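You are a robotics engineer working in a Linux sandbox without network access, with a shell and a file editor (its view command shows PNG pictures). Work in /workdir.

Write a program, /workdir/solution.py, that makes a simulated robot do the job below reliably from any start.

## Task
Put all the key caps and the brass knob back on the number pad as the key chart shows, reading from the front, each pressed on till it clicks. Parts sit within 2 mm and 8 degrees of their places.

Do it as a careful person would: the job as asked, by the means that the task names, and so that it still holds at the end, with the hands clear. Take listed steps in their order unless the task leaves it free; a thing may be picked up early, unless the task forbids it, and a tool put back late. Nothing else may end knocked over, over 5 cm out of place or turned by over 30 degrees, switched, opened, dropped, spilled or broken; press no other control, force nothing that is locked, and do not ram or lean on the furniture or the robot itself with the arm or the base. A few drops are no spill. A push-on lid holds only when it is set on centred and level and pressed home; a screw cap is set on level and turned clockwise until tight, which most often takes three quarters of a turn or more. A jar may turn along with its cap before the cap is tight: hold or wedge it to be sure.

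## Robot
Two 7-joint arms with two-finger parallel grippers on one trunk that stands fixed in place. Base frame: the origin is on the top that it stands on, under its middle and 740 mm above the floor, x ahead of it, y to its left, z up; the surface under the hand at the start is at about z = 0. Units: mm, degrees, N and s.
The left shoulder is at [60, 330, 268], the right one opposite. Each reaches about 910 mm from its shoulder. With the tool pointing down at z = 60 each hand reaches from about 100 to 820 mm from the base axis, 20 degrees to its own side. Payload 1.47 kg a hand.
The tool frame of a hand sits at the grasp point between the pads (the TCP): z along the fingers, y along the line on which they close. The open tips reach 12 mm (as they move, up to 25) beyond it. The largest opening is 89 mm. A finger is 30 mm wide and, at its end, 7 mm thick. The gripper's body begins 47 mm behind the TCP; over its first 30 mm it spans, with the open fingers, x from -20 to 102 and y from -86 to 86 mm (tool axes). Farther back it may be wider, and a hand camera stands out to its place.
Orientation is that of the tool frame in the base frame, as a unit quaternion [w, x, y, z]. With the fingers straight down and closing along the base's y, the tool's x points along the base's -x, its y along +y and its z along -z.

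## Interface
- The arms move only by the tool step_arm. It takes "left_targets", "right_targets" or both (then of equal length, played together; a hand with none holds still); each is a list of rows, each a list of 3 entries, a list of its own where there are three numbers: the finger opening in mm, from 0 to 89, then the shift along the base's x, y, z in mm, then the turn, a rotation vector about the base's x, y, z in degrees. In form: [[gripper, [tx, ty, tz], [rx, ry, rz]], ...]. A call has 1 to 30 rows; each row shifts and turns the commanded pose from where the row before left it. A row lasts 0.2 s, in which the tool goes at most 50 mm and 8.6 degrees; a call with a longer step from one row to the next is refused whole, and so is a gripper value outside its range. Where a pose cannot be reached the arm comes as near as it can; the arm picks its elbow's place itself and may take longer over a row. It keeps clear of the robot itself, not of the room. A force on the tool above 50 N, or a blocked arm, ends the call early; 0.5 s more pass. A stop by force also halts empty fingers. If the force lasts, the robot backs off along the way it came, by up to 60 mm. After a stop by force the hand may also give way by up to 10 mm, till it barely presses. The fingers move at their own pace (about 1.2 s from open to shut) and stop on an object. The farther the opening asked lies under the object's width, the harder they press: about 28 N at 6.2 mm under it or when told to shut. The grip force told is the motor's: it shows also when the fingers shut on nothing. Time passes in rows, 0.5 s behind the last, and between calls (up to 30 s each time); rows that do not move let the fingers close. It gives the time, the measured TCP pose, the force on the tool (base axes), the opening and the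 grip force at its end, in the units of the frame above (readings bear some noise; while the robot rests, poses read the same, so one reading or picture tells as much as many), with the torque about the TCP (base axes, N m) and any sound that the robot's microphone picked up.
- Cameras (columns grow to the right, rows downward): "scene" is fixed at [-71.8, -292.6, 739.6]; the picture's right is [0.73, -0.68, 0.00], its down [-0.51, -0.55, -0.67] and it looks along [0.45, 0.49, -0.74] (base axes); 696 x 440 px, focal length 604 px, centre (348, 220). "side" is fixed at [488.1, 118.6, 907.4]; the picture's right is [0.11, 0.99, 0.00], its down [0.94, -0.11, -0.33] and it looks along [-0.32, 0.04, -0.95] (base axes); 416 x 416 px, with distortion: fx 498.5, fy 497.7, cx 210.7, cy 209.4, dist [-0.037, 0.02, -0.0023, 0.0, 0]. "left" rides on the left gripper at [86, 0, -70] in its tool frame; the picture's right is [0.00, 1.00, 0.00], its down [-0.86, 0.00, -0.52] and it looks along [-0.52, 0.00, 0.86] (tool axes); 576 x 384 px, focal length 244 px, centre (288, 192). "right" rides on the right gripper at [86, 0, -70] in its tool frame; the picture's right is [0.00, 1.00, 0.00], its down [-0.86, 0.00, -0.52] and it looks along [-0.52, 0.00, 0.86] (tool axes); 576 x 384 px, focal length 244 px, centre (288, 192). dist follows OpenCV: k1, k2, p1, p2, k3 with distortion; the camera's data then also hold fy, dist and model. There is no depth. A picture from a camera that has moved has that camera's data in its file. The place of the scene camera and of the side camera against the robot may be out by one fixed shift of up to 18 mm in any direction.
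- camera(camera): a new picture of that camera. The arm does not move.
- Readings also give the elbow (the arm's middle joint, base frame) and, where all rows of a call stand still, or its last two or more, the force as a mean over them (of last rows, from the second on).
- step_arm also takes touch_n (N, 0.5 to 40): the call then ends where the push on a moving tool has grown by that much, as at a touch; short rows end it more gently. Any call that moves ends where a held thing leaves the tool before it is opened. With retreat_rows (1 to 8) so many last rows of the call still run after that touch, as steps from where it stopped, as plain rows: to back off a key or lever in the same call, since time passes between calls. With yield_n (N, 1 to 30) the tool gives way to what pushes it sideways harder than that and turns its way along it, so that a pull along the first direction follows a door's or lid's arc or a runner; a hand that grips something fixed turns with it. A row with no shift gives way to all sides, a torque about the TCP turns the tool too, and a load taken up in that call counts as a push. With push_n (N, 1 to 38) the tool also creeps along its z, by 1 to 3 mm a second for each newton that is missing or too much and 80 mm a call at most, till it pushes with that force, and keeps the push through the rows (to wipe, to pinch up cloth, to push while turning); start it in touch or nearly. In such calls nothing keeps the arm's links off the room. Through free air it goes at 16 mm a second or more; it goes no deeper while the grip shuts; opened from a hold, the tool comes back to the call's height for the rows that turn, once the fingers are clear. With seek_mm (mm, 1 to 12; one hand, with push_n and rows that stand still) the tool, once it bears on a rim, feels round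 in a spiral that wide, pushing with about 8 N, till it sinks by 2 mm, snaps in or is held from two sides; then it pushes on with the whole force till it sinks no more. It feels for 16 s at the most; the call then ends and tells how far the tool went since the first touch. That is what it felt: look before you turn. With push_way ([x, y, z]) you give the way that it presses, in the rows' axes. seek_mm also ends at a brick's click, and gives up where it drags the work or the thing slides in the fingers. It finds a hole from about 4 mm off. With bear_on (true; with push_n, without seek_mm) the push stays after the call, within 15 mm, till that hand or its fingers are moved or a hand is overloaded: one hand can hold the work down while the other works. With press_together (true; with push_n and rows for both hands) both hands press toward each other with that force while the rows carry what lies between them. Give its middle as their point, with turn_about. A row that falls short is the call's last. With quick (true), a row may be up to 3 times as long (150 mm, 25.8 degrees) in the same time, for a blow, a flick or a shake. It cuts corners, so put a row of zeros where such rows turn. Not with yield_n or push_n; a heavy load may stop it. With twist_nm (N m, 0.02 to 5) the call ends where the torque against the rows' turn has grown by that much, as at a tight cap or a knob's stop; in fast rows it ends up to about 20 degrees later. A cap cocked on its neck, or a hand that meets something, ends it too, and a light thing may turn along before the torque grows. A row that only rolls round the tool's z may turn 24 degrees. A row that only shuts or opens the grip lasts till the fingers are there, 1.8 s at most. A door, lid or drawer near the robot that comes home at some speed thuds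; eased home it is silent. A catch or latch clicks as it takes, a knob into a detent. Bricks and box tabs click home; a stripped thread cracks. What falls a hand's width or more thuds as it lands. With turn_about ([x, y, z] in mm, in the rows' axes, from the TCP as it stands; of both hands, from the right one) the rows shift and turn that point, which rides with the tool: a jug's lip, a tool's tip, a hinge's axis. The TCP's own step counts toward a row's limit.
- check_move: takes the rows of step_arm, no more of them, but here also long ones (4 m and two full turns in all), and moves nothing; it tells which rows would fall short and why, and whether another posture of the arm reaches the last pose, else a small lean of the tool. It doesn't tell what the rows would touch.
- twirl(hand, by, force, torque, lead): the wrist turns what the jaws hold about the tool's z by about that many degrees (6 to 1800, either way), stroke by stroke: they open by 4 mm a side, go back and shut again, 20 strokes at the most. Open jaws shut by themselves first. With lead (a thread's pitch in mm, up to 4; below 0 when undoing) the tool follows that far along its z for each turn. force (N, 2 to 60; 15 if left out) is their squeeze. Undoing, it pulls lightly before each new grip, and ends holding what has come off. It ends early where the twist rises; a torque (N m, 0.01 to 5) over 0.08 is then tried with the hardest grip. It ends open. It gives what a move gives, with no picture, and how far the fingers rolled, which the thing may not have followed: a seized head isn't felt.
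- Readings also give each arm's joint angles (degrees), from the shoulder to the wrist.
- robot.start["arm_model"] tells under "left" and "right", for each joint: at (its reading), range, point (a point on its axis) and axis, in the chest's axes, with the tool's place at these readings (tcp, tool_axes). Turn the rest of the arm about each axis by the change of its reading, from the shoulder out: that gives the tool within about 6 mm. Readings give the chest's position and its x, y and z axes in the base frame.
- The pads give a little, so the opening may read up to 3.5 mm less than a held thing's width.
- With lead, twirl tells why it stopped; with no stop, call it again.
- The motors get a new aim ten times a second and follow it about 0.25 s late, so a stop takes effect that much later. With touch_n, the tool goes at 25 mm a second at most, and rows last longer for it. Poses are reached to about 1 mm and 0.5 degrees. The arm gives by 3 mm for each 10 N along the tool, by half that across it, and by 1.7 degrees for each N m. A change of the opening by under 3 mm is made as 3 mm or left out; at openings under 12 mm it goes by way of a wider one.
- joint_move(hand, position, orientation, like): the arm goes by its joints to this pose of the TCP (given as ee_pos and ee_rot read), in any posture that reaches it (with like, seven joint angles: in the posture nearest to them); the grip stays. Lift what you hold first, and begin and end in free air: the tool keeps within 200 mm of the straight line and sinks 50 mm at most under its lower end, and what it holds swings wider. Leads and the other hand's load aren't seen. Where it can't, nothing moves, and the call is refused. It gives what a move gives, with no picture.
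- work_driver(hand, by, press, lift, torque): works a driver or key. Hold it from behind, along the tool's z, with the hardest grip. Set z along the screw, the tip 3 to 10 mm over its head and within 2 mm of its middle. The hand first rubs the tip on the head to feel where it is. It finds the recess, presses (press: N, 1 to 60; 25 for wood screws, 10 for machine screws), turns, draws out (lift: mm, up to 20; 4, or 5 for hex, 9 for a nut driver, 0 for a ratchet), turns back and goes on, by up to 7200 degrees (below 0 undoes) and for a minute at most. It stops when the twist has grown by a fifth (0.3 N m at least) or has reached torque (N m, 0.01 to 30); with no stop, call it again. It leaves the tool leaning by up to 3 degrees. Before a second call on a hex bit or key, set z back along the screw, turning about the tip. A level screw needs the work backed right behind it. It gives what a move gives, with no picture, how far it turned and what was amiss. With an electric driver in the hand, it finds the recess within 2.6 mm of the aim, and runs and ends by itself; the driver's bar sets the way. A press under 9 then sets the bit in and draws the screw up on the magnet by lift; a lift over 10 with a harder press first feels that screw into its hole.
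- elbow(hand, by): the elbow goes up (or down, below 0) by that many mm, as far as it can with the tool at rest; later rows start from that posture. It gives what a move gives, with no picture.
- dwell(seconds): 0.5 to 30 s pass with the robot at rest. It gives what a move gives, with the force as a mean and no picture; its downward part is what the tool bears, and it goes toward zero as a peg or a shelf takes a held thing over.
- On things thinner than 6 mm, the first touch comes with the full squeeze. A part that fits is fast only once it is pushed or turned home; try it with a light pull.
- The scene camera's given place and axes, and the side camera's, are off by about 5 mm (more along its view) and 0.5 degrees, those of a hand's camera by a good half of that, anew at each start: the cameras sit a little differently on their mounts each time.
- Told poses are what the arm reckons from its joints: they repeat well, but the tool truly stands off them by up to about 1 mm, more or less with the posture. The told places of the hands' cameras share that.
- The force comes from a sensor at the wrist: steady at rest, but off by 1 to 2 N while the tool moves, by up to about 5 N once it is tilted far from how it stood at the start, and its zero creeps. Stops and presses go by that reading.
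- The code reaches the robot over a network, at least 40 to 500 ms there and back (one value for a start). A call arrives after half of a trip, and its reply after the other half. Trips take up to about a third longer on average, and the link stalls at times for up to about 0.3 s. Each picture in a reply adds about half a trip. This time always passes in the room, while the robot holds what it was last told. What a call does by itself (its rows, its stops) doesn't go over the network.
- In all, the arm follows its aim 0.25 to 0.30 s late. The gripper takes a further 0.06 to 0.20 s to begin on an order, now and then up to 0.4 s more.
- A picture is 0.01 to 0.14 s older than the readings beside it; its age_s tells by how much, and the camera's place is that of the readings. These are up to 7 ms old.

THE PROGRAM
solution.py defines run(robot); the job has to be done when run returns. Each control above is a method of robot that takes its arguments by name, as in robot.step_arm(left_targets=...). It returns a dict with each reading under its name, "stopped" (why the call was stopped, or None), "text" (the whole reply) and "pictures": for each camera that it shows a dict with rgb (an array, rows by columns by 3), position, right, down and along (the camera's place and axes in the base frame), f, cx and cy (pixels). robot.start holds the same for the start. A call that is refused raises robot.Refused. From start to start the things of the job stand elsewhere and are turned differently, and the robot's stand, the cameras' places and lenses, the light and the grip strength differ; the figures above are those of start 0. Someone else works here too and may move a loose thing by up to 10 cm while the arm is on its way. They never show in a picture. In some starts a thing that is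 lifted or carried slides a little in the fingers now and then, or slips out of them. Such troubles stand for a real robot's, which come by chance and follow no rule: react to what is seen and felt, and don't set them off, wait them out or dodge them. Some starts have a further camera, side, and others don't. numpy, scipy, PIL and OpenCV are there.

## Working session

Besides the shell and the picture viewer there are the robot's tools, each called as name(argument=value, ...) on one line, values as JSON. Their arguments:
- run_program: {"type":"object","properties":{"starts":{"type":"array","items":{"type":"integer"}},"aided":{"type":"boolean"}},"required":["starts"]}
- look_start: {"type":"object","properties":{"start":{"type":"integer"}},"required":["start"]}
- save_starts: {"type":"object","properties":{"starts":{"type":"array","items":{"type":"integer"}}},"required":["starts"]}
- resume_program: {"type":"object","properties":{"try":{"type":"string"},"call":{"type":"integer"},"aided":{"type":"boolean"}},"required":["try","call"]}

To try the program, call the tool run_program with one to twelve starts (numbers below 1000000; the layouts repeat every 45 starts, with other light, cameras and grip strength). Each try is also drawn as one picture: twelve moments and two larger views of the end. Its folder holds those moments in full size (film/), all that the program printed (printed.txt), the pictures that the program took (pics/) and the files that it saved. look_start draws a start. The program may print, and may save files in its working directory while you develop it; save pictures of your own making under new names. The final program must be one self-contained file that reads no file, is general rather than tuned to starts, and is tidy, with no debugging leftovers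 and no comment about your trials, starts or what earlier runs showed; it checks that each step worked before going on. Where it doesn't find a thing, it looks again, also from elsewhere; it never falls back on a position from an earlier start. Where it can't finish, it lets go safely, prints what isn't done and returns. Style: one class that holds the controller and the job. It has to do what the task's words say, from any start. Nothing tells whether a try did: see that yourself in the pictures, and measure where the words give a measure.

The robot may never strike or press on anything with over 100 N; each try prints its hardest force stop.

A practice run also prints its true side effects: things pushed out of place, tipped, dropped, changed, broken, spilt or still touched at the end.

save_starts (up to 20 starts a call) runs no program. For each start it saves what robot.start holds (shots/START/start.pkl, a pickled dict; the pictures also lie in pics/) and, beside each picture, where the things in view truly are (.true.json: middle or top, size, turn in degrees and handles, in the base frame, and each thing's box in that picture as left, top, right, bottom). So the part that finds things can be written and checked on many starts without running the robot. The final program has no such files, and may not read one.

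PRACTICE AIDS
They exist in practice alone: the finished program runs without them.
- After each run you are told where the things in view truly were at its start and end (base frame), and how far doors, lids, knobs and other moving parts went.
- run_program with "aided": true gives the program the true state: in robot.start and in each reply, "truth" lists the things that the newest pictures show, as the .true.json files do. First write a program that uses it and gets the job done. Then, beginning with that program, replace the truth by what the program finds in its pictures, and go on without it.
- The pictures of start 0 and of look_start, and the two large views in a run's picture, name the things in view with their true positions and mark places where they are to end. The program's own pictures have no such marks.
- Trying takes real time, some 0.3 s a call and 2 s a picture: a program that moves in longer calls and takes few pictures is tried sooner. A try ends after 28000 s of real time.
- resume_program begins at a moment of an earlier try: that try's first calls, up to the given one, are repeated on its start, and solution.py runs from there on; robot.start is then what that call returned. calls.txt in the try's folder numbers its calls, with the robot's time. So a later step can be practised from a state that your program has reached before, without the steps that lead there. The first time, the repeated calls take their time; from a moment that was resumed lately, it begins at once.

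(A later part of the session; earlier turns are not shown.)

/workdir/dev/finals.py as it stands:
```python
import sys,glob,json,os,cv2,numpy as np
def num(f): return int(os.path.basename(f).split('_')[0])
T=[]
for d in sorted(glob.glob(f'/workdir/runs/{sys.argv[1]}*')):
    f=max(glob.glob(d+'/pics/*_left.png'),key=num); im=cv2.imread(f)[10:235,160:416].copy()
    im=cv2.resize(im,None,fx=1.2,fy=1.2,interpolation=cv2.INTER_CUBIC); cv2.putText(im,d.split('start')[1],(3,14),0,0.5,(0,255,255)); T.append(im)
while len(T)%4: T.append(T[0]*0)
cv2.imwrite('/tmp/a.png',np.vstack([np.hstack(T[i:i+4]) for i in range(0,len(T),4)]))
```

View /tmp/a.png

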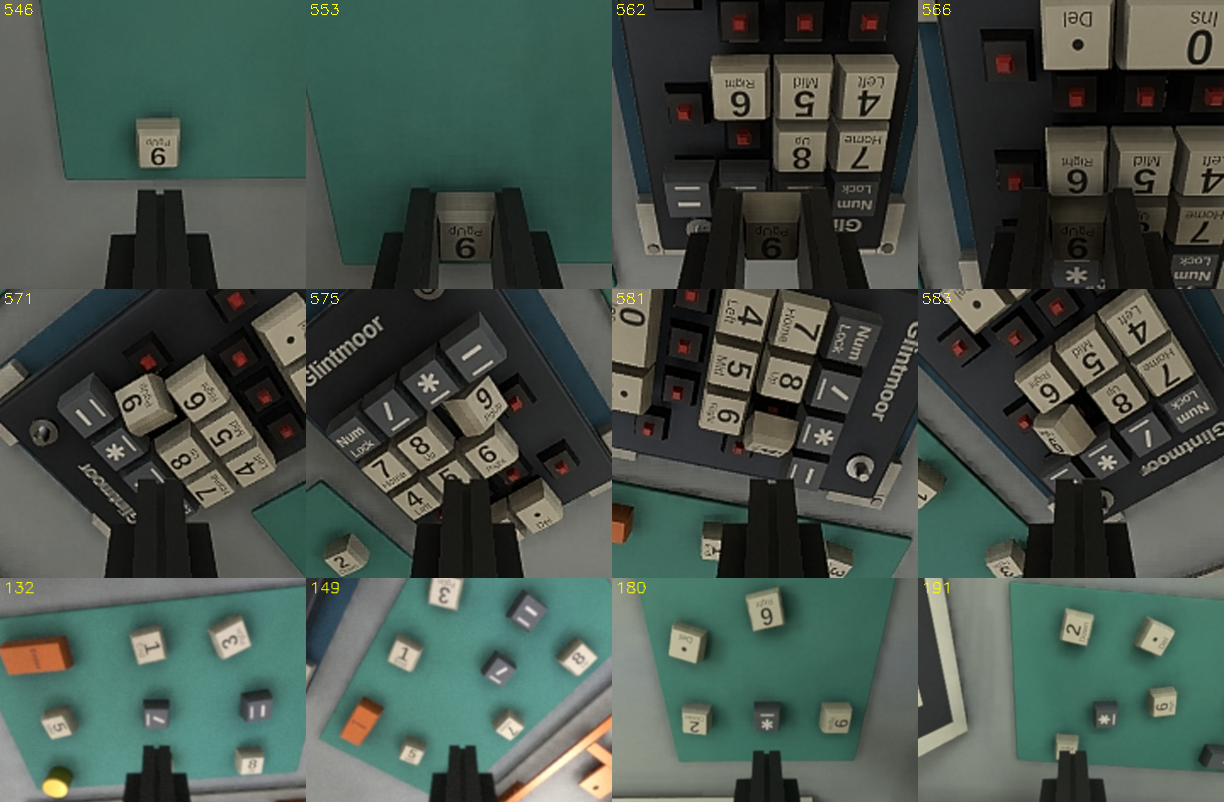

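```bash
cd /workdir && grep -B7 -A3 "passed its limit" runs/032_start114/log.txt | cut -c1-150 | head -16; cat > solution.py <<'E'
import numpy as np
def show(t,r):
    print(t,r['left_ee_pos'],'F',r['left_wrist_force'],'M',r['left_moment'],'op',r['left_opening'],r['left_grasp_force'],(r.get('stopped') or '')[:70])
def truth(r):
    print([ (x['name'][:5],x.get('middle'),x.get('turn')) for x in r.get('truth',[]) if x['name'].split()[0] in ('nine','eight','six','times','five','divide','minus')])
def run(robot):
    truth(robot.start); print([k for k in robot.start][:8], robot.start['truth'][0])
    r=robot.dwell(seconds=0.5); show('dwell',r)
    o=r['left_opening']+6
    r=robot.step_arm(left_targets=[[o,[0,0,0],[0,0,0]]]*3); show('open',r)
    truth(robot.camera(camera='left'))
E
```

```text
393 step_ t 603.6 [365.2, 354.4, 86.7] F [-0.5, -0.1, 0.3] op 0.0 21.3 q [-119  -32   98  134 -136  -49  -60]  cl [68 97 38 61] 
394 PICTURE 69 grasp dot
395 step_ t 606.2 [364.1, 354.0, 43.8] F [-0.6, 0.0, 0.3] op 0.0 21.4 q [-127  -34  107  136 -129  -44  -65]  cl [ 66 111  44  17] 
396 step_ t 608.5 [364.5, 354.0, 40.4] F [-0.7, -0.2, 0.3] op 0.0 21.8 q [-128  -34  108  136 -129  -44  -65]  cl [ 65 112  44  14] ['stopped in row 8
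397 step_ t 609.3 [364.5, 353.9, 44.3] F [-0.5, -0.1, 0.0] op 0.0 21.4 q [-127  -34  107  136 -129  -44  -65]  cl [ 65 112  44  18] 
398 step_ t 610.9 [364.6, 353.9, 44.4] F [-0.5, -0.1, 0.1] op 24.7 0.0 q [-127  -34  107  136 -129  -44  -65]  cl [ 65 112  44  18] 
399 step_ t 613.7 [364.4, 353.8, 34.7] F [-0.5, -0.3, 0.2] op 24.7 0.1 q [-129  -35  109  136 -128  -43  -66]  cl [ 65 113  44   9] 
400 step_ t 614.8 [364.3, 353.9, 35.0] F [-0.6, 0.0, 0.2] op 17.3 23.3 q [-129  -35  109  136 -128  -43  -66]  cl [ 65 113  44   9] ['stops so far: 1,
dot: stopped in row 1 (left hand): the force on the tool passed its limit at 50 N (the readings are from after the stop); the commanded pose is now th
401 step_ t 616.4 [364.0, 354.2, 105.4] F [-0.6, -0.1, 0.0] op 17.3 19.1 q [-116  -32   93  133 -137  -53  -58]  cl [68 85 37 79] ['stops so far: 1, t
402 joint t 617.3 [375.5, 328.7, 105.9] F [-0.7, -0.2, 0.2] op 17.3 18.3 q [-113  -32   96  130 -138  -53  -61] 0 cl [100  98  36  80] ['stops so far:
403 joint t 618.2 [384.1, 300.5, 106.9] F [-0.6, -0.1, 0.2] op 17.3 18.6 q [-111  -33   99  128 -138  -53  -66] 0 cl [130 110  36  81] ['stops so far:
```

resume_program(try="047_start5020", call=515, aided=true)

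```text
start 5020: the program ran to its end; ended at 700 s after 3 calls; force stops 0; side effects: np minus is still touched; picture: runs/048_start5020/film.png
truly, at the start (base frame, mm): brass knob middle [233.0, 305.0, 12.0], turned 92.0 degrees; lock key cap middle [181.0, 698.0, 10.0], turned 45.0 degrees; divide key cap middle [297.0, 354.0, 10.0], turned -94.0 degrees; times key cap middle [250.0, 645.0, 10.0], turned -86.0 degrees; minus key cap middle [363.0, 356.0, 10.0], turned -83.0 degrees; seven key cap middle [299.0, 308.0, 10.0], turned -178.0 degrees; eight key cap middle [375.0, 296.0, 10.0], turned -155.0 degrees; nine key cap middle [246.0, 691.0, 10.0], turned 4.0 degrees; plus key cap middle [115.0, 682.0, 10.0], turned -86.0 degrees; four key cap middle [118.0, 636.0, 10.0], turned -80.0 degrees; five key cap middle [231.0, 351.0, 10.0], turned -78.0 degrees; six key cap middle [184.0, 641.0, 10.0], turned -74.0 degrees; one key cap middle [295.0, 400.0, 10.0], turned -80.0 degrees; two key cap middle [253.0, 599.0, 10.0], turned -94.0 degrees; three key cap middle [361.0, 402.0, 10.0], turned -100.0 degrees; enter key cap middle [229.0, 397.0, 10.0], turned -88.0 degrees
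truly, at the end (base frame, mm): brass knob middle [233.0, 305.0, 12.0], turned 92.0 degrees; lock key cap middle [316.0, 530.0, 31.0], turned -87.0 degrees; divide key cap middle [317.0, 511.0, 31.0], turned -87.0 degrees; times key cap middle [317.0, 492.0, 31.0], turned -87.0 degrees; minus key cap middle [318.0, 473.0, 31.0], turned -88.0 degrees; seven key cap middle [297.0, 529.0, 31.0], turned -87.0 degrees; eight key cap middle [298.0, 510.0, 31.0], turned -88.0 degrees; nine key cap middle [298.0, 491.0, 32.0], turned -90.0 degrees; plus key cap middle [115.0, 682.0, 10.0], turned -86.0 degrees; four key cap middle [278.0, 529.0, 31.0], turned -88.0 degrees; five key cap middle [278.0, 510.0, 31.0], turned -88.0 degrees; six key cap middle [279.0, 491.0, 31.0], turned -87.0 degrees; one key cap middle [295.0, 400.0, 10.0], turned -80.0 degrees; two key cap middle [253.0, 599.0, 10.0], turned -94.0 degrees; three key cap middle [361.0, 402.0, 10.0], turned -100.0 degrees; enter key cap middle [229.0, 397.0, 10.0], turned -88.0 degrees
[('divid', None, None), ('times', None, None), ('minus', None, None), ('eight', None, None), ('nine ', None, None), ('five ', None, None), ('six k', None, None)]
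['stopped', 'text', 't', 'left_ee_pos', 'left_ee_rot', 'left_wrist_force', 'left_moment', 'left_opening'] {'name': 'brass knob', 'centre': [233.0, 305.0, 12.0], 'size': [20.0, 20.0, 15.0], 'yaw': 92.0, 'tilt': 0, 'foot_top_z': [4.0, 19.0]}
dwell [297.9, 491.5, 62.5] F [0.1, 0.0, 0.5] M [0.04, 0.04, 0.0] op 17.2 23.2 
open [297.9, 491.5, 62.5] F [0.1, 0.0, 0.1] M [0.03, 0.02, 0.01] op 23.2 0.1 
[('divid', None, None), ('times', None, None), ('minus', None, None), ('eight', None, None), ('nine ', None, None), ('five ', None, None), ('six k', None, None)]
```

```bash
cd /workdir && cp solution.py dev/exp_open.py && cp dev/solution_v11.py solution.py
```

```text
(no output)
```

```bash
cd /workdir && cmp solution.py dev/solution_v11.py && echo same && wc -l solution.py
```

```text
same
1555 solution.py
```

run_program(starts=[9010,9012,9013,9014,9015,9016,9017,9018,9019,9020,9024,9028])

```text
start 9010: the program ran to its end; ended at 1034 s after 754 calls; force stops 0; side effects: none; picture: runs/049_start9010/film.png
truly, at the start (base frame, mm): brass knob middle [271.0, -19.0, 12.0], turned 86.0 degrees; lock key cap middle [298.0, 393.0, 10.0], turned -107.0 degrees; divide key cap middle [340.0, 23.0, 10.0], turned -100.0 degrees; times key cap middle [358.0, 339.0, 10.0], turned -97.0 degrees; minus key cap middle [406.0, 19.0, 10.0], turned -89.0 degrees; seven key cap middle [330.0, -35.0, 10.0], turned 69.0 degrees; eight key cap middle [417.0, -33.0, 10.0], turned -132.0 degrees; nine key cap middle [364.0, 385.0, 10.0], turned -7.0 degrees; plus key cap middle [250.0, 399.0, 10.0], turned 151.0 degrees; four key cap middle [227.0, 356.0, 10.0], turned -91.0 degrees; five key cap middle [287.0, 25.0, 10.0], turned -83.0 degrees; six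 key cap middle [292.0, 347.0, 10.0], turned -85.0 degrees; one key cap middle [343.0, 69.0, 10.0], turned -86.0 degrees; two key cap middle [352.0, 293.0, 10.0], turned -105.0 degrees; three key cap middle [409.0, 65.0, 10.0], turned -106.0 degrees; enter key cap middle [277.0, 73.0, 10.0], turned -94.0 degrees
truly, at the end (base frame, mm): brass knob middle [400.0, 137.0, 30.0], turned 142.0 degrees; lock key cap middle [377.0, 196.0, 31.0], turned -94.0 degrees; divide key cap middle [376.0, 177.0, 31.0], turned -94.0 degrees; times key cap middle [375.0, 158.0, 31.0], turned -95.0 degrees; minus key cap middle [373.0, 139.0, 31.0], turned -94.0 degrees; seven key cap middle [358.0, 198.0, 31.0], turned -94.0 degrees; eight key cap middle [357.0, 179.0, 31.0], turned -93.0 degrees; nine key cap middle [356.0, 160.0, 31.0], turned -93.0 degrees; plus key cap middle [345.0, 141.0, 31.0], turned -94.0 degrees; four key cap middle [339.0, 199.0, 32.0], turned -94.0 degrees; five key cap middle [338.0, 180.0, 31.0], turned -94.0 degrees; six key cap middle [337.0, 161.0, 31.0], turned -94.0 degrees; one key cap middle [320.0, 200.0, 31.0], turned -95.0 degrees; two key cap middle [319.0, 181.0, 31.0], turned -94.0 degrees; three key cap middle [318.0, 162.0, 31.0], turned -94.0 degrees; enter key cap middle [307.0, 144.0, 31.0], turned -94.0 degrees
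All the key caps and the knob are on the pad, and each has clicked.

start 9012: the program ran to its end; ended at 1367 s after 840 calls; force stops 0; side effects: none; picture: runs/049_start9012/film.png
truly, at the start (base frame, mm): brass knob middle [236.0, 59.0, 12.0], turned 93.0 degrees; lock key cap middle [250.0, 456.0, 10.0], turned -89.0 degrees; divide key cap middle [300.0, 109.0, 10.0], turned -93.0 degrees; times key cap middle [324.0, 423.0, 10.0], turned -79.0 degrees; minus key cap middle [366.0, 112.0, 10.0], turned -82.0 degrees; seven key cap middle [291.0, 48.0, 10.0], turned -30.0 degrees; eight key cap middle [368.0, 66.0, 10.0], turned 3.0 degrees; nine key cap middle [318.0, 459.0, 10.0], turned 81.0 degrees; plus key cap middle [186.0, 443.0, 10.0], turned -79.0 degrees; four key cap middle [194.0, 398.0, 10.0], turned -73.0 degrees; five key cap middle [234.0, 105.0, 10.0], turned -77.0 degrees; six key cap middle [259.0, 410.0, 10.0], turned -67.0 degrees; one key cap middle [297.0, 155.0, 10.0], turned -79.0 degrees; two key cap middle [333.0, 378.0, 10.0], turned -87.0 degrees; three key cap middle [363.0, 158.0, 10.0], turned -99.0 degrees; enter key cap middle [232.0, 151.0, 10.0], turned -87.0 degrees
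truly, at the end (base frame, mm): brass knob middle [347.0, 229.0, 30.0], turned 124.0 degrees; lock key cap middle [317.0, 285.0, 31.0], turned -87.0 degrees; divide key cap middle [318.0, 266.0, 31.0], turned -88.0 degrees; times key cap middle [319.0, 247.0, 31.0], turned -87.0 degrees; minus key cap middle [320.0, 228.0, 31.0], turned -87.0 degrees; seven key cap middle [298.0, 284.0, 31.0], turned -87.0 degrees; eight key cap middle [299.0, 265.0, 31.0], turned -87.0 degrees; nine key cap middle [300.0, 246.0, 31.0], turned -86.0 degrees; plus key cap middle [291.0, 227.0, 31.0], turned -87.0 degrees; four key cap middle [279.0, 283.0, 31.0], turned -87.0 degrees; five key cap middle [280.0, 264.0, 31.0], turned -87.0 degrees; six key cap middle [281.0, 245.0, 31.0], turned -88.0 degrees; one key cap middle [260.0, 282.0, 31.0], turned -88.0 degrees; two key cap middle [261.0, 263.0, 31.0], turned -85.0 degrees; three key cap middle [262.0, 244.0, 31.0], turned -84.0 degrees; enter key cap middle [253.0, 225.0, 31.0], turned -86.0 degrees
lock: it does not lie as it was seen
seven: stopped (left hand): the held thing left the tool; the commanded pose is now the measured one
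All the key caps and the knob are on the pad, and each has clicked.

start 9013: the program ran to its end; ended at 1320 s after 915 calls; force stops 0; side effects: none; picture: runs/049_start9013/film.png
truly, at the start (base frame, mm): brass knob middle [257.0, 2.0, 12.0], turned 94.0 degrees; lock key cap middle [281.0, 446.0, 10.0], turned -146.0 degrees; divide key cap middle [320.0, 52.0, 10.0], turned -92.0 degrees; times key cap middle [368.0, 379.0, 10.0], turned -134.0 degrees; minus key cap middle [386.0, 56.0, 10.0], turned -81.0 degrees; seven key cap middle [323.0, 6.0, 10.0], turned -176.0 degrees; eight key cap middle [389.0, 11.0, 10.0], turned 4.0 degrees; nine key cap middle [370.0, 426.0, 10.0], turned 30.0 degrees; plus key cap middle [226.0, 432.0, 10.0], turned -94.0 degrees; four key cap middle [221.0, 397.0, 10.0], turned 74.0 degrees; five key cap middle [254.0, 48.0, 10.0], turned -76.0 degrees; six key cap middle [277.0, 393.0, 10.0], turned 116.0 degrees; one key cap middle [317.0, 98.0, 10.0], turned -78.0 degrees; two key cap middle [352.0, 331.0, 10.0], turned -102.0 degrees; three key cap middle [383.0, 102.0, 10.0], turned -98.0 degrees; enter key cap middle [251.0, 94.0, 10.0], turned -86.0 degrees
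truly, at the end (base frame, mm): brass knob middle [366.0, 173.0, 30.0], turned 127.0 degrees; lock key cap middle [335.0, 228.0, 31.0], turned -85.0 degrees; divide key cap middle [336.0, 209.0, 31.0], turned -87.0 degrees; times key cap middle [338.0, 190.0, 31.0], turned -87.0 degrees; minus key cap middle [339.0, 171.0, 31.0], turned -87.0 degrees; seven key cap middle [316.0, 227.0, 31.0], turned -88.0 degrees; eight key cap middle [317.0, 208.0, 31.0], turned -88.0 degrees; nine key cap middle [319.0, 189.0, 31.0], turned -85.0 degrees; plus key cap middle [310.0, 170.0, 31.0], turned -86.0 degrees; four key cap middle [297.0, 226.0, 31.0], turned -87.0 degrees; five key cap middle [298.0, 207.0, 31.0], turned -87.0 degrees; six key cap middle [300.0, 188.0, 31.0], turned -85.0 degrees; one key cap middle [278.0, 225.0, 31.0], turned -87.0 degrees; two key cap middle [279.0, 206.0, 31.0], turned -86.0 degrees; three key cap middle [281.0, 187.0, 31.0], turned -87.0 degrees; enter key cap middle [272.0, 167.0, 31.0], turned -85.0 degrees
All the key caps and the knob are on the pad, and each has clicked.

start 9014: the program ran to its end; ended at 1314 s after 757 calls; force stops 0; side effects: none; picture: runs/049_start9014/film.png
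truly, at the start (base frame, mm): brass knob middle [198.0, 258.0, 12.0], turned 99.0 degrees; lock key cap middle [149.0, 652.0, 10.0], turned -103.0 degrees; divide key cap middle [256.0, 314.0, 10.0], turned -87.0 degrees; times key cap middle [210.0, 622.0, 10.0], turned -81.0 degrees; minus key cap middle [321.0, 324.0, 10.0], turned -76.0 degrees; seven key cap middle [263.0, 268.0, 10.0], turned -171.0 degrees; eight key cap middle [328.0, 278.0, 10.0], turned 9.0 degrees; nine key cap middle [203.0, 667.0, 10.0], turned 9.0 degrees; plus key cap middle [73.0, 647.0, 10.0], turned -81.0 degrees; four key cap middle [80.0, 602.0, 10.0], turned -75.0 degrees; five key cap middle [191.0, 304.0, 10.0], turned -71.0 degrees; six key cap middle [152.0, 604.0, 10.0], turned 117.0 degrees; one key cap middle [249.0, 359.0, 10.0], turned -73.0 degrees; two key cap middle [237.0, 575.0, 10.0], turned -97.0 degrees; three key cap middle [314.0, 369.0, 10.0], turned -93.0 degrees; enter key cap middle [184.0, 349.0, 10.0], turned -81.0 degrees
truly, at the end (base frame, mm): brass knob middle [305.0, 437.0, 30.0], turned -164.0 degrees; lock key cap middle [271.0, 491.0, 31.0], turned -83.0 degrees; divide key cap middle [274.0, 472.0, 31.0], turned -83.0 degrees; times key cap middle [276.0, 453.0, 31.0], turned -82.0 degrees; minus key cap middle [278.0, 434.0, 31.0], turned -83.0 degrees; seven key cap middle [252.0, 488.0, 31.0], turned -83.0 degrees; eight key cap middle [255.0, 469.0, 31.0], turned -83.0 degrees; nine key cap middle [257.0, 450.0, 31.0], turned -82.0 degrees; plus key cap middle [250.0, 430.0, 31.0], turned -83.0 degrees; four key cap middle [233.0, 486.0, 31.0], turned -83.0 degrees; five key cap middle [236.0, 467.0, 31.0], turned -83.0 degrees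; six key cap middle [238.0, 448.0, 31.0], turned -84.0 degrees; one key cap middle [214.0, 483.0, 31.0], turned -82.0 degrees; two key cap middle [217.0, 464.0, 31.0], turned -83.0 degrees; three key cap middle [219.0, 446.0, 31.0], turned -84.0 degrees; enter key cap middle [212.0, 425.0, 31.0], turned -83.0 degrees
All the key caps and the knob are on the pad, and each has clicked.

start 9015: the program ran to its end; ended at 1163 s after 779 calls; force stops 0; side effects: none; picture: runs/049_start9015/film.png
truly, at the start (base frame, mm): brass knob middle [276.0, 10.0, 12.0], turned 91.0 degrees; lock key cap middle [326.0, 401.0, 10.0], turned -103.0 degrees; divide key cap middle [341.0, 58.0, 10.0], turned -95.0 degrees; times key cap middle [390.0, 351.0, 10.0], turned -93.0 degrees; minus key cap middle [407.0, 59.0, 10.0], turned -84.0 degrees; seven key cap middle [353.0, 17.0, 10.0], turned 46.0 degrees; eight key cap middle [408.0, 13.0, 10.0], turned 1.0 degrees; nine key cap middle [392.0, 397.0, 10.0], turned -3.0 degrees; plus key cap middle [261.0, 404.0, 10.0], turned -93.0 degrees; four key cap middle [258.0, 358.0, 10.0], turned -87.0 degrees; five key cap middle [275.0, 56.0, 10.0], turned -79.0 degrees; six key cap middle [324.0, 355.0, 10.0], turned -81.0 degrees; one key cap middle [340.0, 104.0, 10.0], turned -81.0 degrees; two key cap middle [387.0, 305.0, 10.0], turned -101.0 degrees; three key cap middle [416.0, 94.0, 10.0], turned -102.0 degrees; enter key cap middle [274.0, 102.0, 10.0], turned -89.0 degrees
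truly, at the end (base frame, mm): brass knob middle [392.0, 178.0, 30.0], turned 122.0 degrees; lock key cap middle [364.0, 234.0, 31.0], turned -89.0 degrees; divide key cap middle [365.0, 215.0, 31.0], turned -88.0 degrees; times key cap middle [365.0, 196.0, 31.0], turned -88.0 degrees; minus key cap middle [365.0, 177.0, 31.0], turned -89.0 degrees; seven key cap middle [345.0, 234.0, 31.0], turned -89.0 degrees; eight key cap middle [346.0, 215.0, 31.0], turned -88.0 degrees; nine key cap middle [346.0, 195.0, 31.0], turned -88.0 degrees; plus key cap middle [337.0, 176.0, 31.0], turned -89.0 degrees; four key cap middle [326.0, 233.0, 32.0], turned -89.0 degrees; five key cap middle [326.0, 214.0, 31.0], turned -89.0 degrees; six key cap middle [327.0, 195.0, 31.0], turned -88.0 degrees; one key cap middle [307.0, 233.0, 31.0], turned -91.0 degrees; two key cap middle [307.0, 214.0, 31.0], turned -88.0 degrees; three key cap middle [308.0, 195.0, 31.0], turned -89.0 degrees; enter key cap middle [299.0, 175.0, 31.0], turned -89.0 degrees
divide: nothing was felt below the fingers
All the key caps and the knob are on the pad, and each has clicked.

start 9016: the program ran to its end; ended at 1153 s after 746 calls; force stops 0; side effects: none; picture: runs/049_start9016/film.png
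truly, at the start (base frame, mm): brass knob middle [255.0, 214.0, 12.0], turned 97.0 degrees; lock key cap middle [255.0, 630.0, 10.0], turned -80.0 degrees; divide key cap middle [315.0, 267.0, 10.0], turned -89.0 degrees; times key cap middle [333.0, 610.0, 10.0], turned -70.0 degrees; minus key cap middle [381.0, 275.0, 10.0], turned -78.0 degrees; seven key cap middle [321.0, 222.0, 10.0], turned -173.0 degrees; eight key cap middle [386.0, 229.0, 10.0], turned 7.0 degrees; nine key cap middle [317.0, 653.0, 10.0], turned 20.0 degrees; plus key cap middle [193.0, 607.0, 10.0], turned -70.0 degrees; four key cap middle [209.0, 564.0, 10.0], turned -64.0 degrees; five key cap middle [250.0, 259.0, 10.0], turned -73.0 degrees; six key cap middle [271.0, 587.0, 10.0], turned -58.0 degrees; one key cap middle [310.0, 313.0, 10.0], turned -75.0 degrees; two key cap middle [349.0, 567.0, 10.0], turned -78.0 degrees; three key cap middle [368.0, 334.0, 10.0], turned 50.0 degrees; enter key cap middle [228.0, 310.0, 10.0], turned 117.0 degrees
truly, at the end (base frame, mm): brass knob middle [349.0, 387.0, 30.0], turned 160.0 degrees; lock key cap middle [318.0, 442.0, 31.0], turned -86.0 degrees; divide key cap middle [320.0, 423.0, 31.0], turned -86.0 degrees; times key cap middle [321.0, 404.0, 31.0], turned -86.0 degrees; minus key cap middle [322.0, 385.0, 31.0], turned -81.0 degrees; seven key cap middle [299.0, 440.0, 31.0], turned -82.0 degrees; eight key cap middle [301.0, 421.0, 31.0], turned -87.0 degrees; nine key cap middle [302.0, 402.0, 31.0], turned -86.0 degrees; plus key cap middle [294.0, 383.0, 31.0], turned -86.0 degrees; four key cap middle [280.0, 439.0, 31.0], turned -86.0 degrees; five key cap middle [282.0, 420.0, 31.0], turned -86.0 degrees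; six key cap middle [283.0, 401.0, 31.0], turned -86.0 degrees; one key cap middle [261.0, 438.0, 31.0], turned -87.0 degrees; two key cap middle [263.0, 419.0, 31.0], turned -86.0 degrees; three key cap middle [264.0, 400.0, 31.0], turned -88.0 degrees; enter key cap middle [256.0, 380.0, 31.0], turned -86.0 degrees
nine: nothing was felt below the fingers
All the key caps and the knob are on the pad, and each has clicked.

start 9017: the program ran to its end; ended at 1171 s after 828 calls; force stops 0; side effects: none; picture: runs/049_start9017/film.png
truly, at the start (base frame, mm): brass knob middle [261.0, -23.0, 12.0], turned 88.0 degrees; lock key cap middle [334.0, 392.0, 10.0], turned -117.0 degrees; divide key cap middle [328.0, 21.0, 10.0], turned -98.0 degrees; times key cap middle [384.0, 329.0, 10.0], turned -107.0 degrees; minus key cap middle [394.0, 19.0, 10.0], turned -87.0 degrees; seven key cap middle [327.0, -25.0, 10.0], turned 178.0 degrees; eight key cap middle [393.0, -27.0, 10.0], turned -2.0 degrees; nine key cap middle [411.0, 390.0, 10.0], turned 17.0 degrees; plus key cap middle [271.0, 411.0, 10.0], turned -107.0 degrees; four key cap middle [258.0, 367.0, 10.0], turned -101.0 degrees; five key cap middle [262.0, 23.0, 10.0], turned -82.0 degrees; six key cap middle [321.0, 348.0, 10.0], turned -95.0 degrees; one key cap middle [330.0, 67.0, 10.0], turned -84.0 degrees; two key cap middle [371.0, 285.0, 10.0], turned -115.0 degrees; three key cap middle [396.0, 65.0, 10.0], turned -104.0 degrees; enter key cap middle [264.0, 69.0, 10.0], turned -92.0 degrees
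truly, at the end (base frame, mm): brass knob middle [386.0, 137.0, 30.0], turned 116.0 degrees; lock key cap middle [361.0, 195.0, 31.0], turned -92.0 degrees; divide key cap middle [360.0, 176.0, 31.0], turned -93.0 degrees; times key cap middle [360.0, 157.0, 31.0], turned -90.0 degrees; minus key cap middle [359.0, 138.0, 31.0], turned -91.0 degrees; seven key cap middle [342.0, 196.0, 31.0], turned -92.0 degrees; eight key cap middle [341.0, 177.0, 32.0], turned -96.0 degrees; nine key cap middle [340.0, 158.0, 31.0], turned -91.0 degrees; plus key cap middle [330.0, 139.0, 31.0], turned -92.0 degrees; four key cap middle [323.0, 196.0, 31.0], turned -92.0 degrees; five key cap middle [322.0, 177.0, 31.0], turned -92.0 degrees; six key cap middle [321.0, 158.0, 31.0], turned -91.0 degrees; one key cap middle [304.0, 197.0, 31.0], turned -92.0 degrees; two key cap middle [303.0, 178.0, 31.0], turned -91.0 degrees; three key cap middle [302.0, 159.0, 31.0], turned -92.0 degrees; enter key cap middle [292.0, 140.0, 31.0], turned -92.0 degrees
All the key caps and the knob are on the pad, and each has clicked.

start 9018: the program ran to its end; ended at 1271 s after 796 calls; force stops 0; side effects: none; picture: runs/049_start9018/film.png
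truly, at the start (base frame, mm): brass knob middle [266.0, -53.0, 12.0], turned 87.0 degrees; lock key cap middle [287.0, 350.0, 10.0], turned 6.0 degrees; divide key cap middle [334.0, -11.0, 10.0], turned -99.0 degrees; times key cap middle [340.0, 296.0, 10.0], turned -89.0 degrees; minus key cap middle [400.0, -15.0, 10.0], turned -88.0 degrees; seven key cap middle [332.0, -57.0, 10.0], turned 177.0 degrees; eight key cap middle [412.0, -65.0, 10.0], turned 147.0 degrees; nine key cap middle [339.0, 342.0, 10.0], turned 1.0 degrees; plus key cap middle [207.0, 340.0, 10.0], turned -89.0 degrees; four key cap middle [208.0, 294.0, 10.0], turned -83.0 degrees; five key cap middle [268.0, -7.0, 10.0], turned -83.0 degrees; six key cap middle [274.0, 295.0, 10.0], turned -77.0 degrees; one key cap middle [337.0, 35.0, 10.0], turned -85.0 degrees; two key cap middle [341.0, 250.0, 10.0], turned -97.0 degrees; three key cap middle [413.0, 24.0, 10.0], turned -75.0 degrees; enter key cap middle [271.0, 39.0, 10.0], turned -93.0 degrees
truly, at the end (base frame, mm): brass knob middle [394.0, 103.0, 30.0], turned 143.0 degrees; lock key cap middle [371.0, 162.0, 31.0], turned -93.0 degrees; divide key cap middle [369.0, 143.0, 31.0], turned -93.0 degrees; times key cap middle [368.0, 124.0, 31.0], turned -92.0 degrees; minus key cap middle [367.0, 105.0, 31.0], turned -93.0 degrees; seven key cap middle [351.0, 163.0, 31.0], turned -92.0 degrees; eight key cap middle [350.0, 144.0, 31.0], turned -93.0 degrees; nine key cap middle [349.0, 125.0, 31.0], turned -93.0 degrees; plus key cap middle [339.0, 107.0, 31.0], turned -94.0 degrees; four key cap middle [332.0, 164.0, 31.0], turned -93.0 degrees; five key cap middle [331.0, 145.0, 31.0], turned -90.0 degrees; six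 key cap middle [330.0, 126.0, 31.0], turned -93.0 degrees; one key cap middle [313.0, 165.0, 31.0], turned -94.0 degrees; two key cap middle [312.0, 146.0, 31.0], turned -93.0 degrees; three key cap middle [311.0, 127.0, 31.0], turned -92.0 degrees; enter key cap middle [301.0, 109.0, 31.0], turned -92.0 degrees
All the key caps and the knob are on the pad, and each has clicked.

start 9019: the program ran to its end; ended at 1269 s after 790 calls; force stops 0; side effects: none; picture: runs/049_start9019/film.png
truly, at the start (base frame, mm): brass knob middle [241.0, 26.0, 12.0], turned 86.0 degrees; lock key cap middle [270.0, 450.0, 10.0], turned -93.0 degrees; divide key cap middle [311.0, 67.0, 10.0], turned -100.0 degrees; times key cap middle [341.0, 412.0, 10.0], turned -83.0 degrees; minus key cap middle [376.0, 62.0, 10.0], turned -89.0 degrees; seven key cap middle [307.0, 21.0, 10.0], turned 176.0 degrees; eight key cap middle [393.0, 22.0, 10.0], turned -122.0 degrees; nine key cap middle [335.0, 458.0, 10.0], turned 7.0 degrees; plus key cap middle [204.0, 442.0, 10.0], turned -83.0 degrees; four key cap middle [210.0, 396.0, 10.0], turned -77.0 degrees; five key cap middle [245.0, 72.0, 10.0], turned -84.0 degrees; six key cap middle [275.0, 404.0, 10.0], turned -71.0 degrees; one key cap middle [314.0, 113.0, 10.0], turned -86.0 degrees; two key cap middle [346.0, 366.0, 10.0], turned -91.0 degrees; three key cap middle [380.0, 108.0, 10.0], turned -106.0 degrees; enter key cap middle [248.0, 118.0, 10.0], turned -94.0 degrees
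truly, at the end (base frame, mm): brass knob middle [373.0, 181.0, 30.0], turned 107.0 degrees; lock key cap middle [350.0, 240.0, 31.0], turned -94.0 degrees; divide key cap middle [349.0, 221.0, 31.0], turned -95.0 degrees; times key cap middle [347.0, 202.0, 31.0], turned -94.0 degrees; minus key cap middle [346.0, 183.0, 31.0], turned -93.0 degrees; seven key cap middle [331.0, 241.0, 31.0], turned -94.0 degrees; eight key cap middle [330.0, 222.0, 31.0], turned -93.0 degrees; nine key cap middle [328.0, 203.0, 31.0], turned -94.0 degrees; plus key cap middle [317.0, 185.0, 31.0], turned -94.0 degrees; four key cap middle [312.0, 242.0, 31.0], turned -94.0 degrees; five key cap middle [311.0, 223.0, 31.0], turned -95.0 degrees; six key cap middle [309.0, 204.0, 31.0], turned -93.0 degrees; one key cap middle [293.0, 244.0, 31.0], turned -93.0 degrees; two key cap middle [292.0, 225.0, 31.0], turned -94.0 degrees; three key cap middle [290.0, 206.0, 31.0], turned -94.0 degrees; enter key cap middle [279.0, 187.0, 31.0], turned -95.0 degrees
All the key caps and the knob are on the pad, and each has clicked.

start 9020: the program ran to its end; ended at 1227 s after 810 calls; force stops 0; side effects: none; picture: runs/049_start9020/film.png
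truly, at the start (base frame, mm): brass knob middle [255.0, -43.0, 12.0], turned 86.0 degrees; lock key cap middle [301.0, 358.0, 10.0], turned -110.0 degrees; divide key cap middle [324.0, -2.0, 10.0], turned -100.0 degrees; times key cap middle [375.0, 311.0, 10.0], turned -170.0 degrees; minus key cap middle [396.0, -18.0, 10.0], turned -40.0 degrees; seven key cap middle [321.0, -47.0, 10.0], turned 176.0 degrees; eight key cap middle [387.0, -52.0, 10.0], turned -4.0 degrees; nine key cap middle [366.0, 346.0, 10.0], turned -10.0 degrees; plus key cap middle [236.0, 369.0, 10.0], turned -100.0 degrees; four key cap middle [239.0, 331.0, 10.0], turned -170.0 degrees; five key cap middle [258.0, 3.0, 10.0], turned -84.0 degrees; six key cap middle [311.0, 307.0, 10.0], turned 40.0 degrees; one key cap middle [327.0, 44.0, 10.0], turned -86.0 degrees; two key cap middle [350.0, 256.0, 10.0], turned -108.0 degrees; three key cap middle [393.0, 40.0, 10.0], turned -106.0 degrees; enter key cap middle [261.0, 49.0, 10.0], turned -94.0 degrees
truly, at the end (base frame, mm): brass knob middle [385.0, 112.0, 30.0], turned 113.0 degrees; lock key cap middle [362.0, 171.0, 31.0], turned -94.0 degrees; divide key cap middle [361.0, 152.0, 31.0], turned -93.0 degrees; times key cap middle [359.0, 133.0, 31.0], turned -93.0 degrees; minus key cap middle [358.0, 114.0, 31.0], turned -94.0 degrees; seven key cap middle [343.0, 172.0, 31.0], turned -94.0 degrees; eight key cap middle [342.0, 153.0, 32.0], turned -98.0 degrees; nine key cap middle [340.0, 134.0, 31.0], turned -94.0 degrees; plus key cap middle [330.0, 116.0, 31.0], turned -94.0 degrees; four key cap middle [324.0, 174.0, 31.0], turned -94.0 degrees; five key cap middle [323.0, 155.0, 31.0], turned -94.0 degrees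; six key cap middle [321.0, 136.0, 31.0], turned -95.0 degrees; one key cap middle [305.0, 175.0, 31.0], turned -96.0 degrees; two key cap middle [304.0, 156.0, 31.0], turned -94.0 degrees; three key cap middle [302.0, 137.0, 31.0], turned -93.0 degrees; enter key cap middle [292.0, 118.0, 31.0], turned -92.0 degrees
divide: nothing was felt below the fingers
All the key caps and the knob are on the pad, and each has clicked.

start 9024: the program ran to its end; ended at 1177 s after 745 calls; force stops 0; side effects: none; picture: runs/049_start9024/film.png
truly, at the start (base frame, mm): brass knob middle [287.0, 32.0, 12.0], turned 91.0 degrees; lock key cap middle [379.0, 445.0, 10.0], turned -109.0 degrees; divide key cap middle [352.0, 79.0, 10.0], turned -95.0 degrees; times key cap middle [438.0, 389.0, 10.0], turned -99.0 degrees; minus key cap middle [418.0, 81.0, 10.0], turned -84.0 degrees; seven key cap middle [351.0, 21.0, 10.0], turned 39.0 degrees; eight key cap middle [419.0, 35.0, 10.0], turned 1.0 degrees; nine key cap middle [445.0, 435.0, 10.0], turned -9.0 degrees; plus key cap middle [314.0, 455.0, 10.0], turned -99.0 degrees; four key cap middle [307.0, 409.0, 10.0], turned -93.0 degrees; five key cap middle [286.0, 78.0, 10.0], turned -79.0 degrees; six key cap middle [372.0, 399.0, 10.0], turned -87.0 degrees; one key cap middle [335.0, 133.0, 10.0], turned -107.0 degrees; two key cap middle [412.0, 340.0, 10.0], turned -128.0 degrees; three key cap middle [417.0, 127.0, 10.0], turned -101.0 degrees; enter key cap middle [285.0, 124.0, 10.0], turned -89.0 degrees
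truly, at the end (base frame, mm): brass knob middle [399.0, 195.0, 30.0], turned -89.0 degrees; lock key cap middle [372.0, 252.0, 31.0], turned -91.0 degrees; divide key cap middle [372.0, 233.0, 31.0], turned -90.0 degrees; times key cap middle [372.0, 214.0, 31.0], turned -90.0 degrees; minus key cap middle [372.0, 195.0, 31.0], turned -90.0 degrees; seven key cap middle [353.0, 253.0, 31.0], turned -90.0 degrees; eight key cap middle [353.0, 234.0, 31.0], turned -91.0 degrees; nine key cap middle [353.0, 214.0, 31.0], turned -91.0 degrees; plus key cap middle [343.0, 196.0, 31.0], turned -91.0 degrees; four key cap middle [334.0, 253.0, 31.0], turned -91.0 degrees; five key cap middle [334.0, 234.0, 31.0], turned -91.0 degrees; six key cap middle [334.0, 215.0, 31.0], turned -91.0 degrees; one key cap middle [315.0, 253.0, 31.0], turned -91.0 degrees; two key cap middle [315.0, 234.0, 31.0], turned -91.0 degrees; three key cap middle [315.0, 215.0, 31.0], turned -91.0 degrees; enter key cap middle [305.0, 196.0, 31.0], turned -88.0 degrees
lock: nothing was felt below the fingers
All the key caps and the knob are on the pad, and each has clicked.

start 9028: the program ran to its end; ended at 1133 s after 791 calls; force stops 0; side effects: none; picture: runs/049_start9028/film.png
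truly, at the start (base frame, mm): brass knob middle [207.0, 240.0, 12.0], turned 94.0 degrees; lock key cap middle [164.0, 662.0, 10.0], turned -77.0 degrees; divide key cap middle [270.0, 291.0, 10.0], turned -92.0 degrees; times key cap middle [242.0, 646.0, 10.0], turned -67.0 degrees; minus key cap middle [335.0, 295.0, 10.0], turned -81.0 degrees; seven key cap middle [273.0, 245.0, 10.0], turned -176.0 degrees; eight key cap middle [339.0, 249.0, 10.0], turned 4.0 degrees; nine key cap middle [224.0, 688.0, 10.0], turned 23.0 degrees; plus key cap middle [103.0, 636.0, 10.0], turned -67.0 degrees; four key cap middle [108.0, 600.0, 10.0], turned 48.0 degrees; five key cap middle [204.0, 286.0, 10.0], turned -76.0 degrees; six key cap middle [182.0, 620.0, 10.0], turned -55.0 degrees; one key cap middle [266.0, 337.0, 10.0], turned -78.0 degrees; two key cap middle [243.0, 604.0, 10.0], turned -155.0 degrees; three key cap middle [332.0, 341.0, 10.0], turned -98.0 degrees; enter key cap middle [201.0, 332.0, 10.0], turned -86.0 degrees
truly, at the end (base frame, mm): brass knob middle [312.0, 414.0, 30.0], turned -112.0 degrees; lock key cap middle [281.0, 469.0, 31.0], turned -86.0 degrees; divide key cap middle [282.0, 450.0, 31.0], turned -85.0 degrees; times key cap middle [283.0, 431.0, 31.0], turned -86.0 degrees; minus key cap middle [285.0, 412.0, 31.0], turned -86.0 degrees; seven key cap middle [262.0, 467.0, 31.0], turned -84.0 degrees; eight key cap middle [263.0, 448.0, 31.0], turned -85.0 degrees; nine key cap middle [264.0, 429.0, 31.0], turned -86.0 degrees; plus key cap middle [256.0, 410.0, 31.0], turned -84.0 degrees; four key cap middle [243.0, 466.0, 31.0], turned -86.0 degrees; five key cap middle [244.0, 447.0, 31.0], turned -84.0 degrees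; six key cap middle [245.0, 428.0, 31.0], turned -87.0 degrees; one key cap middle [224.0, 464.0, 31.0], turned -87.0 degrees; two key cap middle [225.0, 445.0, 31.0], turned -86.0 degrees; three key cap middle [226.0, 426.0, 31.0], turned -85.0 degrees; enter key cap middle [218.0, 407.0, 31.0], turned -85.0 degrees
eight: nothing was felt below the fingers
All the key caps and the knob are on the pad, and each has clicked.
```

```bash
cd /workdir && cmp solution.py dev/solution_v11.py && echo same; wc -l solution.py; cd dev && python t_final.py 049; python finals.py 049 2>&1 | tail -3
```

```text
same
1555 solution.py
9010 worst off 0.5 mm worst skew six 1.1 | zero 0.1 mm -0.3 deg, dot 0.1 mm -0.6 deg scores 0.97 0.90
9012 worst off 0.3 mm worst skew three 2.5 | zero 0.1 mm -0.4 deg, dot 0.1 mm -0.5 deg scores 0.97 0.93
9013 worst off 0.3 mm worst skew lock 2.0 | zero 0.0 mm -0.4 deg, dot 0.1 mm 1.0 deg scores 0.98 0.94
9014 worst off 0.4 mm worst skew nine 1.8 | zero 0.1 mm 0.0 deg, dot 0.1 mm 0.1 deg scores 0.98 0.97
9015 worst off 0.4 mm worst skew one -1.7 | zero 0.0 mm -0.3 deg, dot 0.1 mm -0.1 deg scores 0.99 0.97
9016 worst off 0.3 mm worst skew minus 4.4 | zero 0.0 mm 0.2 deg, dot 0.1 mm -1.1 deg scores 0.99 0.97
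9017 worst off 0.6 mm worst skew eight -3.9 | zero 0.1 mm -0.0 deg, dot 0.1 mm -0.6 deg scores 0.97 0.93
9018 worst off 0.4 mm worst skew five 2.6 | zero 0.0 mm -0.7 deg, dot 0.1 mm -1.5 deg scores 0.97 0.90
9019 worst off 0.4 mm worst skew eight 2.0 | zero 0.0 mm 0.0 deg, dot 0.1 mm -0.1 deg scores 0.98 0.97
9020 worst off 0.4 mm worst skew eight -3.7 | zero 0.1 mm -0.0 deg, dot 0.1 mm -0.8 deg scores 0.97 0.94
9024 worst off 0.4 mm worst skew enter 3.0 | zero 0.0 mm -0.1 deg, dot 0.1 mm -1.4 deg scores 0.97 0.89
9028 worst off 0.4 mm worst skew dot -2.1 | zero 0.1 mm -0.1 deg, dot 0.1 mm -2.1 deg scores 0.97 0.93
```

```bash
cd /workdir && cat dev/t_final.py; echo ------; cat dev/finals.py; ls; grep -n "open(\|np.load\|imread\|imwrite\|truth\|pickle" solution.py
```

```text
import sys,glob,json,os,cv2,pickle,numpy as np
from job import *
def num(f): return int(os.path.basename(f).split('_')[0])
class F: start=pickle.load(open('/workdir/shots/0/start.pkl','rb'))
T=[]
for d in sorted(glob.glob(f'/workdir/runs/{sys.argv[1]}*')):
    f=max(glob.glob(d+'/pics/*_left.png'),key=num); p=json.load(open(f[:-4]+'.json')); p={k:np.array(v) if isinstance(v,list) else v for k,v in p.items()}
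    p['rgb']=cv2.imread(f)[...,::-1]; j=NumberPadJob(F); v=j.view_of(p,np.zeros(6))
    c=unproject(v,np.array([[288.,125]]),SEATED_TOP)[0]; yaw=np.degrees(np.arctan2(p['right'][1],p['right'][0]))-90
    best=None
    for y in (yaw,yaw+180):
        for dx in (-12,-6,0,6,12):
            j.pad=np.r_[c[:2]+dx*heading(y),0,y]; s,pl,ya=j.fit_cap(v,'five',j.on_pad(SEATS['five'],SEATED_TOP),y-90,6)
            if best is None or s>best[0]: best=s,j.pad+np.r_[(pl-j.on_pad(SEATS['five'],SEATED_TOP))[:2],0,0]
    j.pad=best[1]; R={n:j.fit_cap(v,n,j.on_pad(SEATS[n],SEATED_TOP),j.pad[3]-90,3,play=12) for n in CHART}
    A=np.c_[np.array([SEATS[n] for n in CHART]),np.ones(17)]; B=np.array([R[n][1][:2] for n in CHART]); res=np.linalg.norm(B-A@np.linalg.lstsq(A,B,rcond=None)[0],axis=1)
    sk=np.array([wrap(R[n][2]-j.pad[3]+90) for n in CHART]); sk-=np.median(sk); N=list(CHART)
    print(d[-4:],'worst off %.1f mm'%res.max(),'worst skew',N[np.abs(sk).argmax()],'%.1f'%sk[np.abs(sk).argmax()],'| zero %.1f mm %.1f deg, dot %.1f mm %.1f deg'%(res[-2],sk[-2],res[-1],sk[-1]),'scores %.2f %.2f'%(R['zero'][0],R['dot'][0]))
------
import sys,glob,json,os,cv2,numpy as np
def num(f): return int(os.path.basename(f).split('_')[0])
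T=[]
for d in sorted(glob.glob(f'/workdir/runs/{sys.argv[1]}*')):
    f=max(glob.glob(d+'/pics/*_left.png'),key=num); im=cv2.imread(f)[10:235,160:416].copy()
    im=cv2.resize(im,None,fx=1.2,fy=1.2,interpolation=cv2.INTER_CUBIC); cv2.putText(im,d.split('start')[1],(3,14),0,0.5,(0,255,255)); T.append(im)
while len(T)%4: T.append(T[0]*0)
cv2.imwrite('/tmp/a.png',np.vstack([np.hstack(T[i:i+4]) for i in range(0,len(T),4)]))
dev
pics
runs
shots
solution.py
start0
```

View /tmp/a.png

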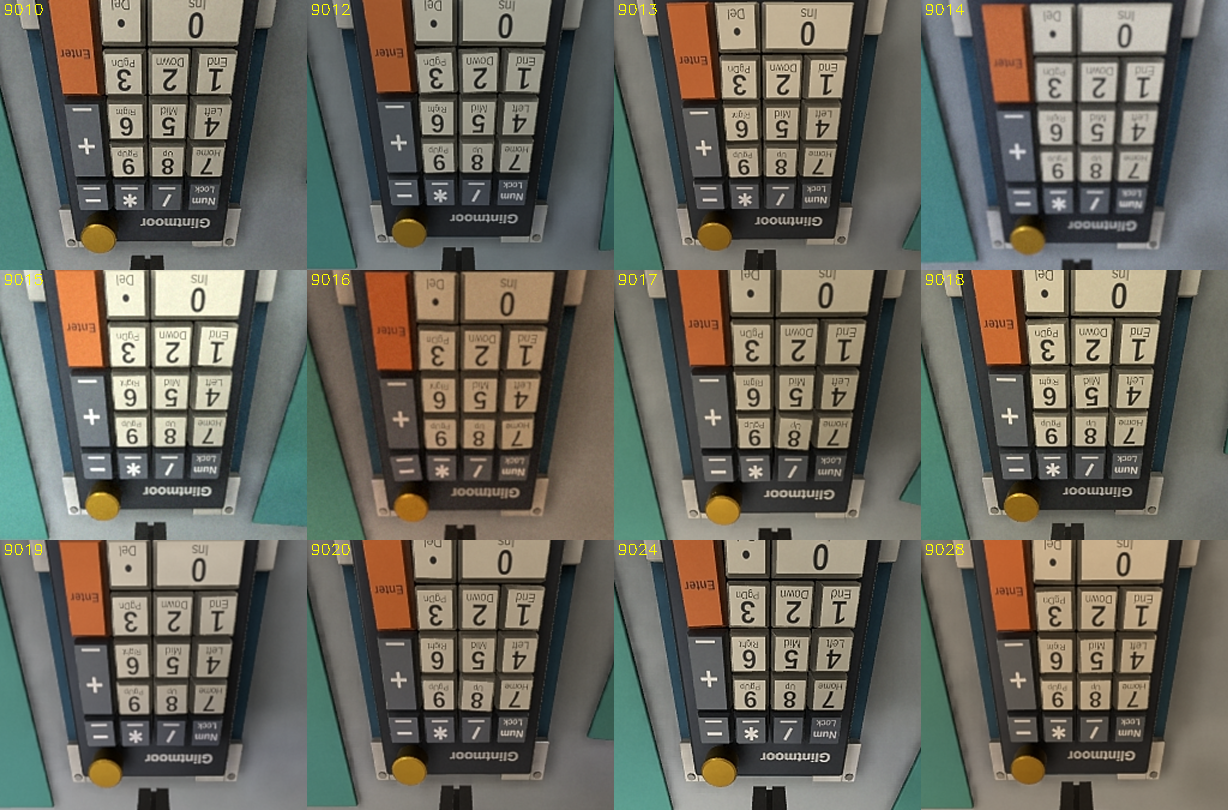

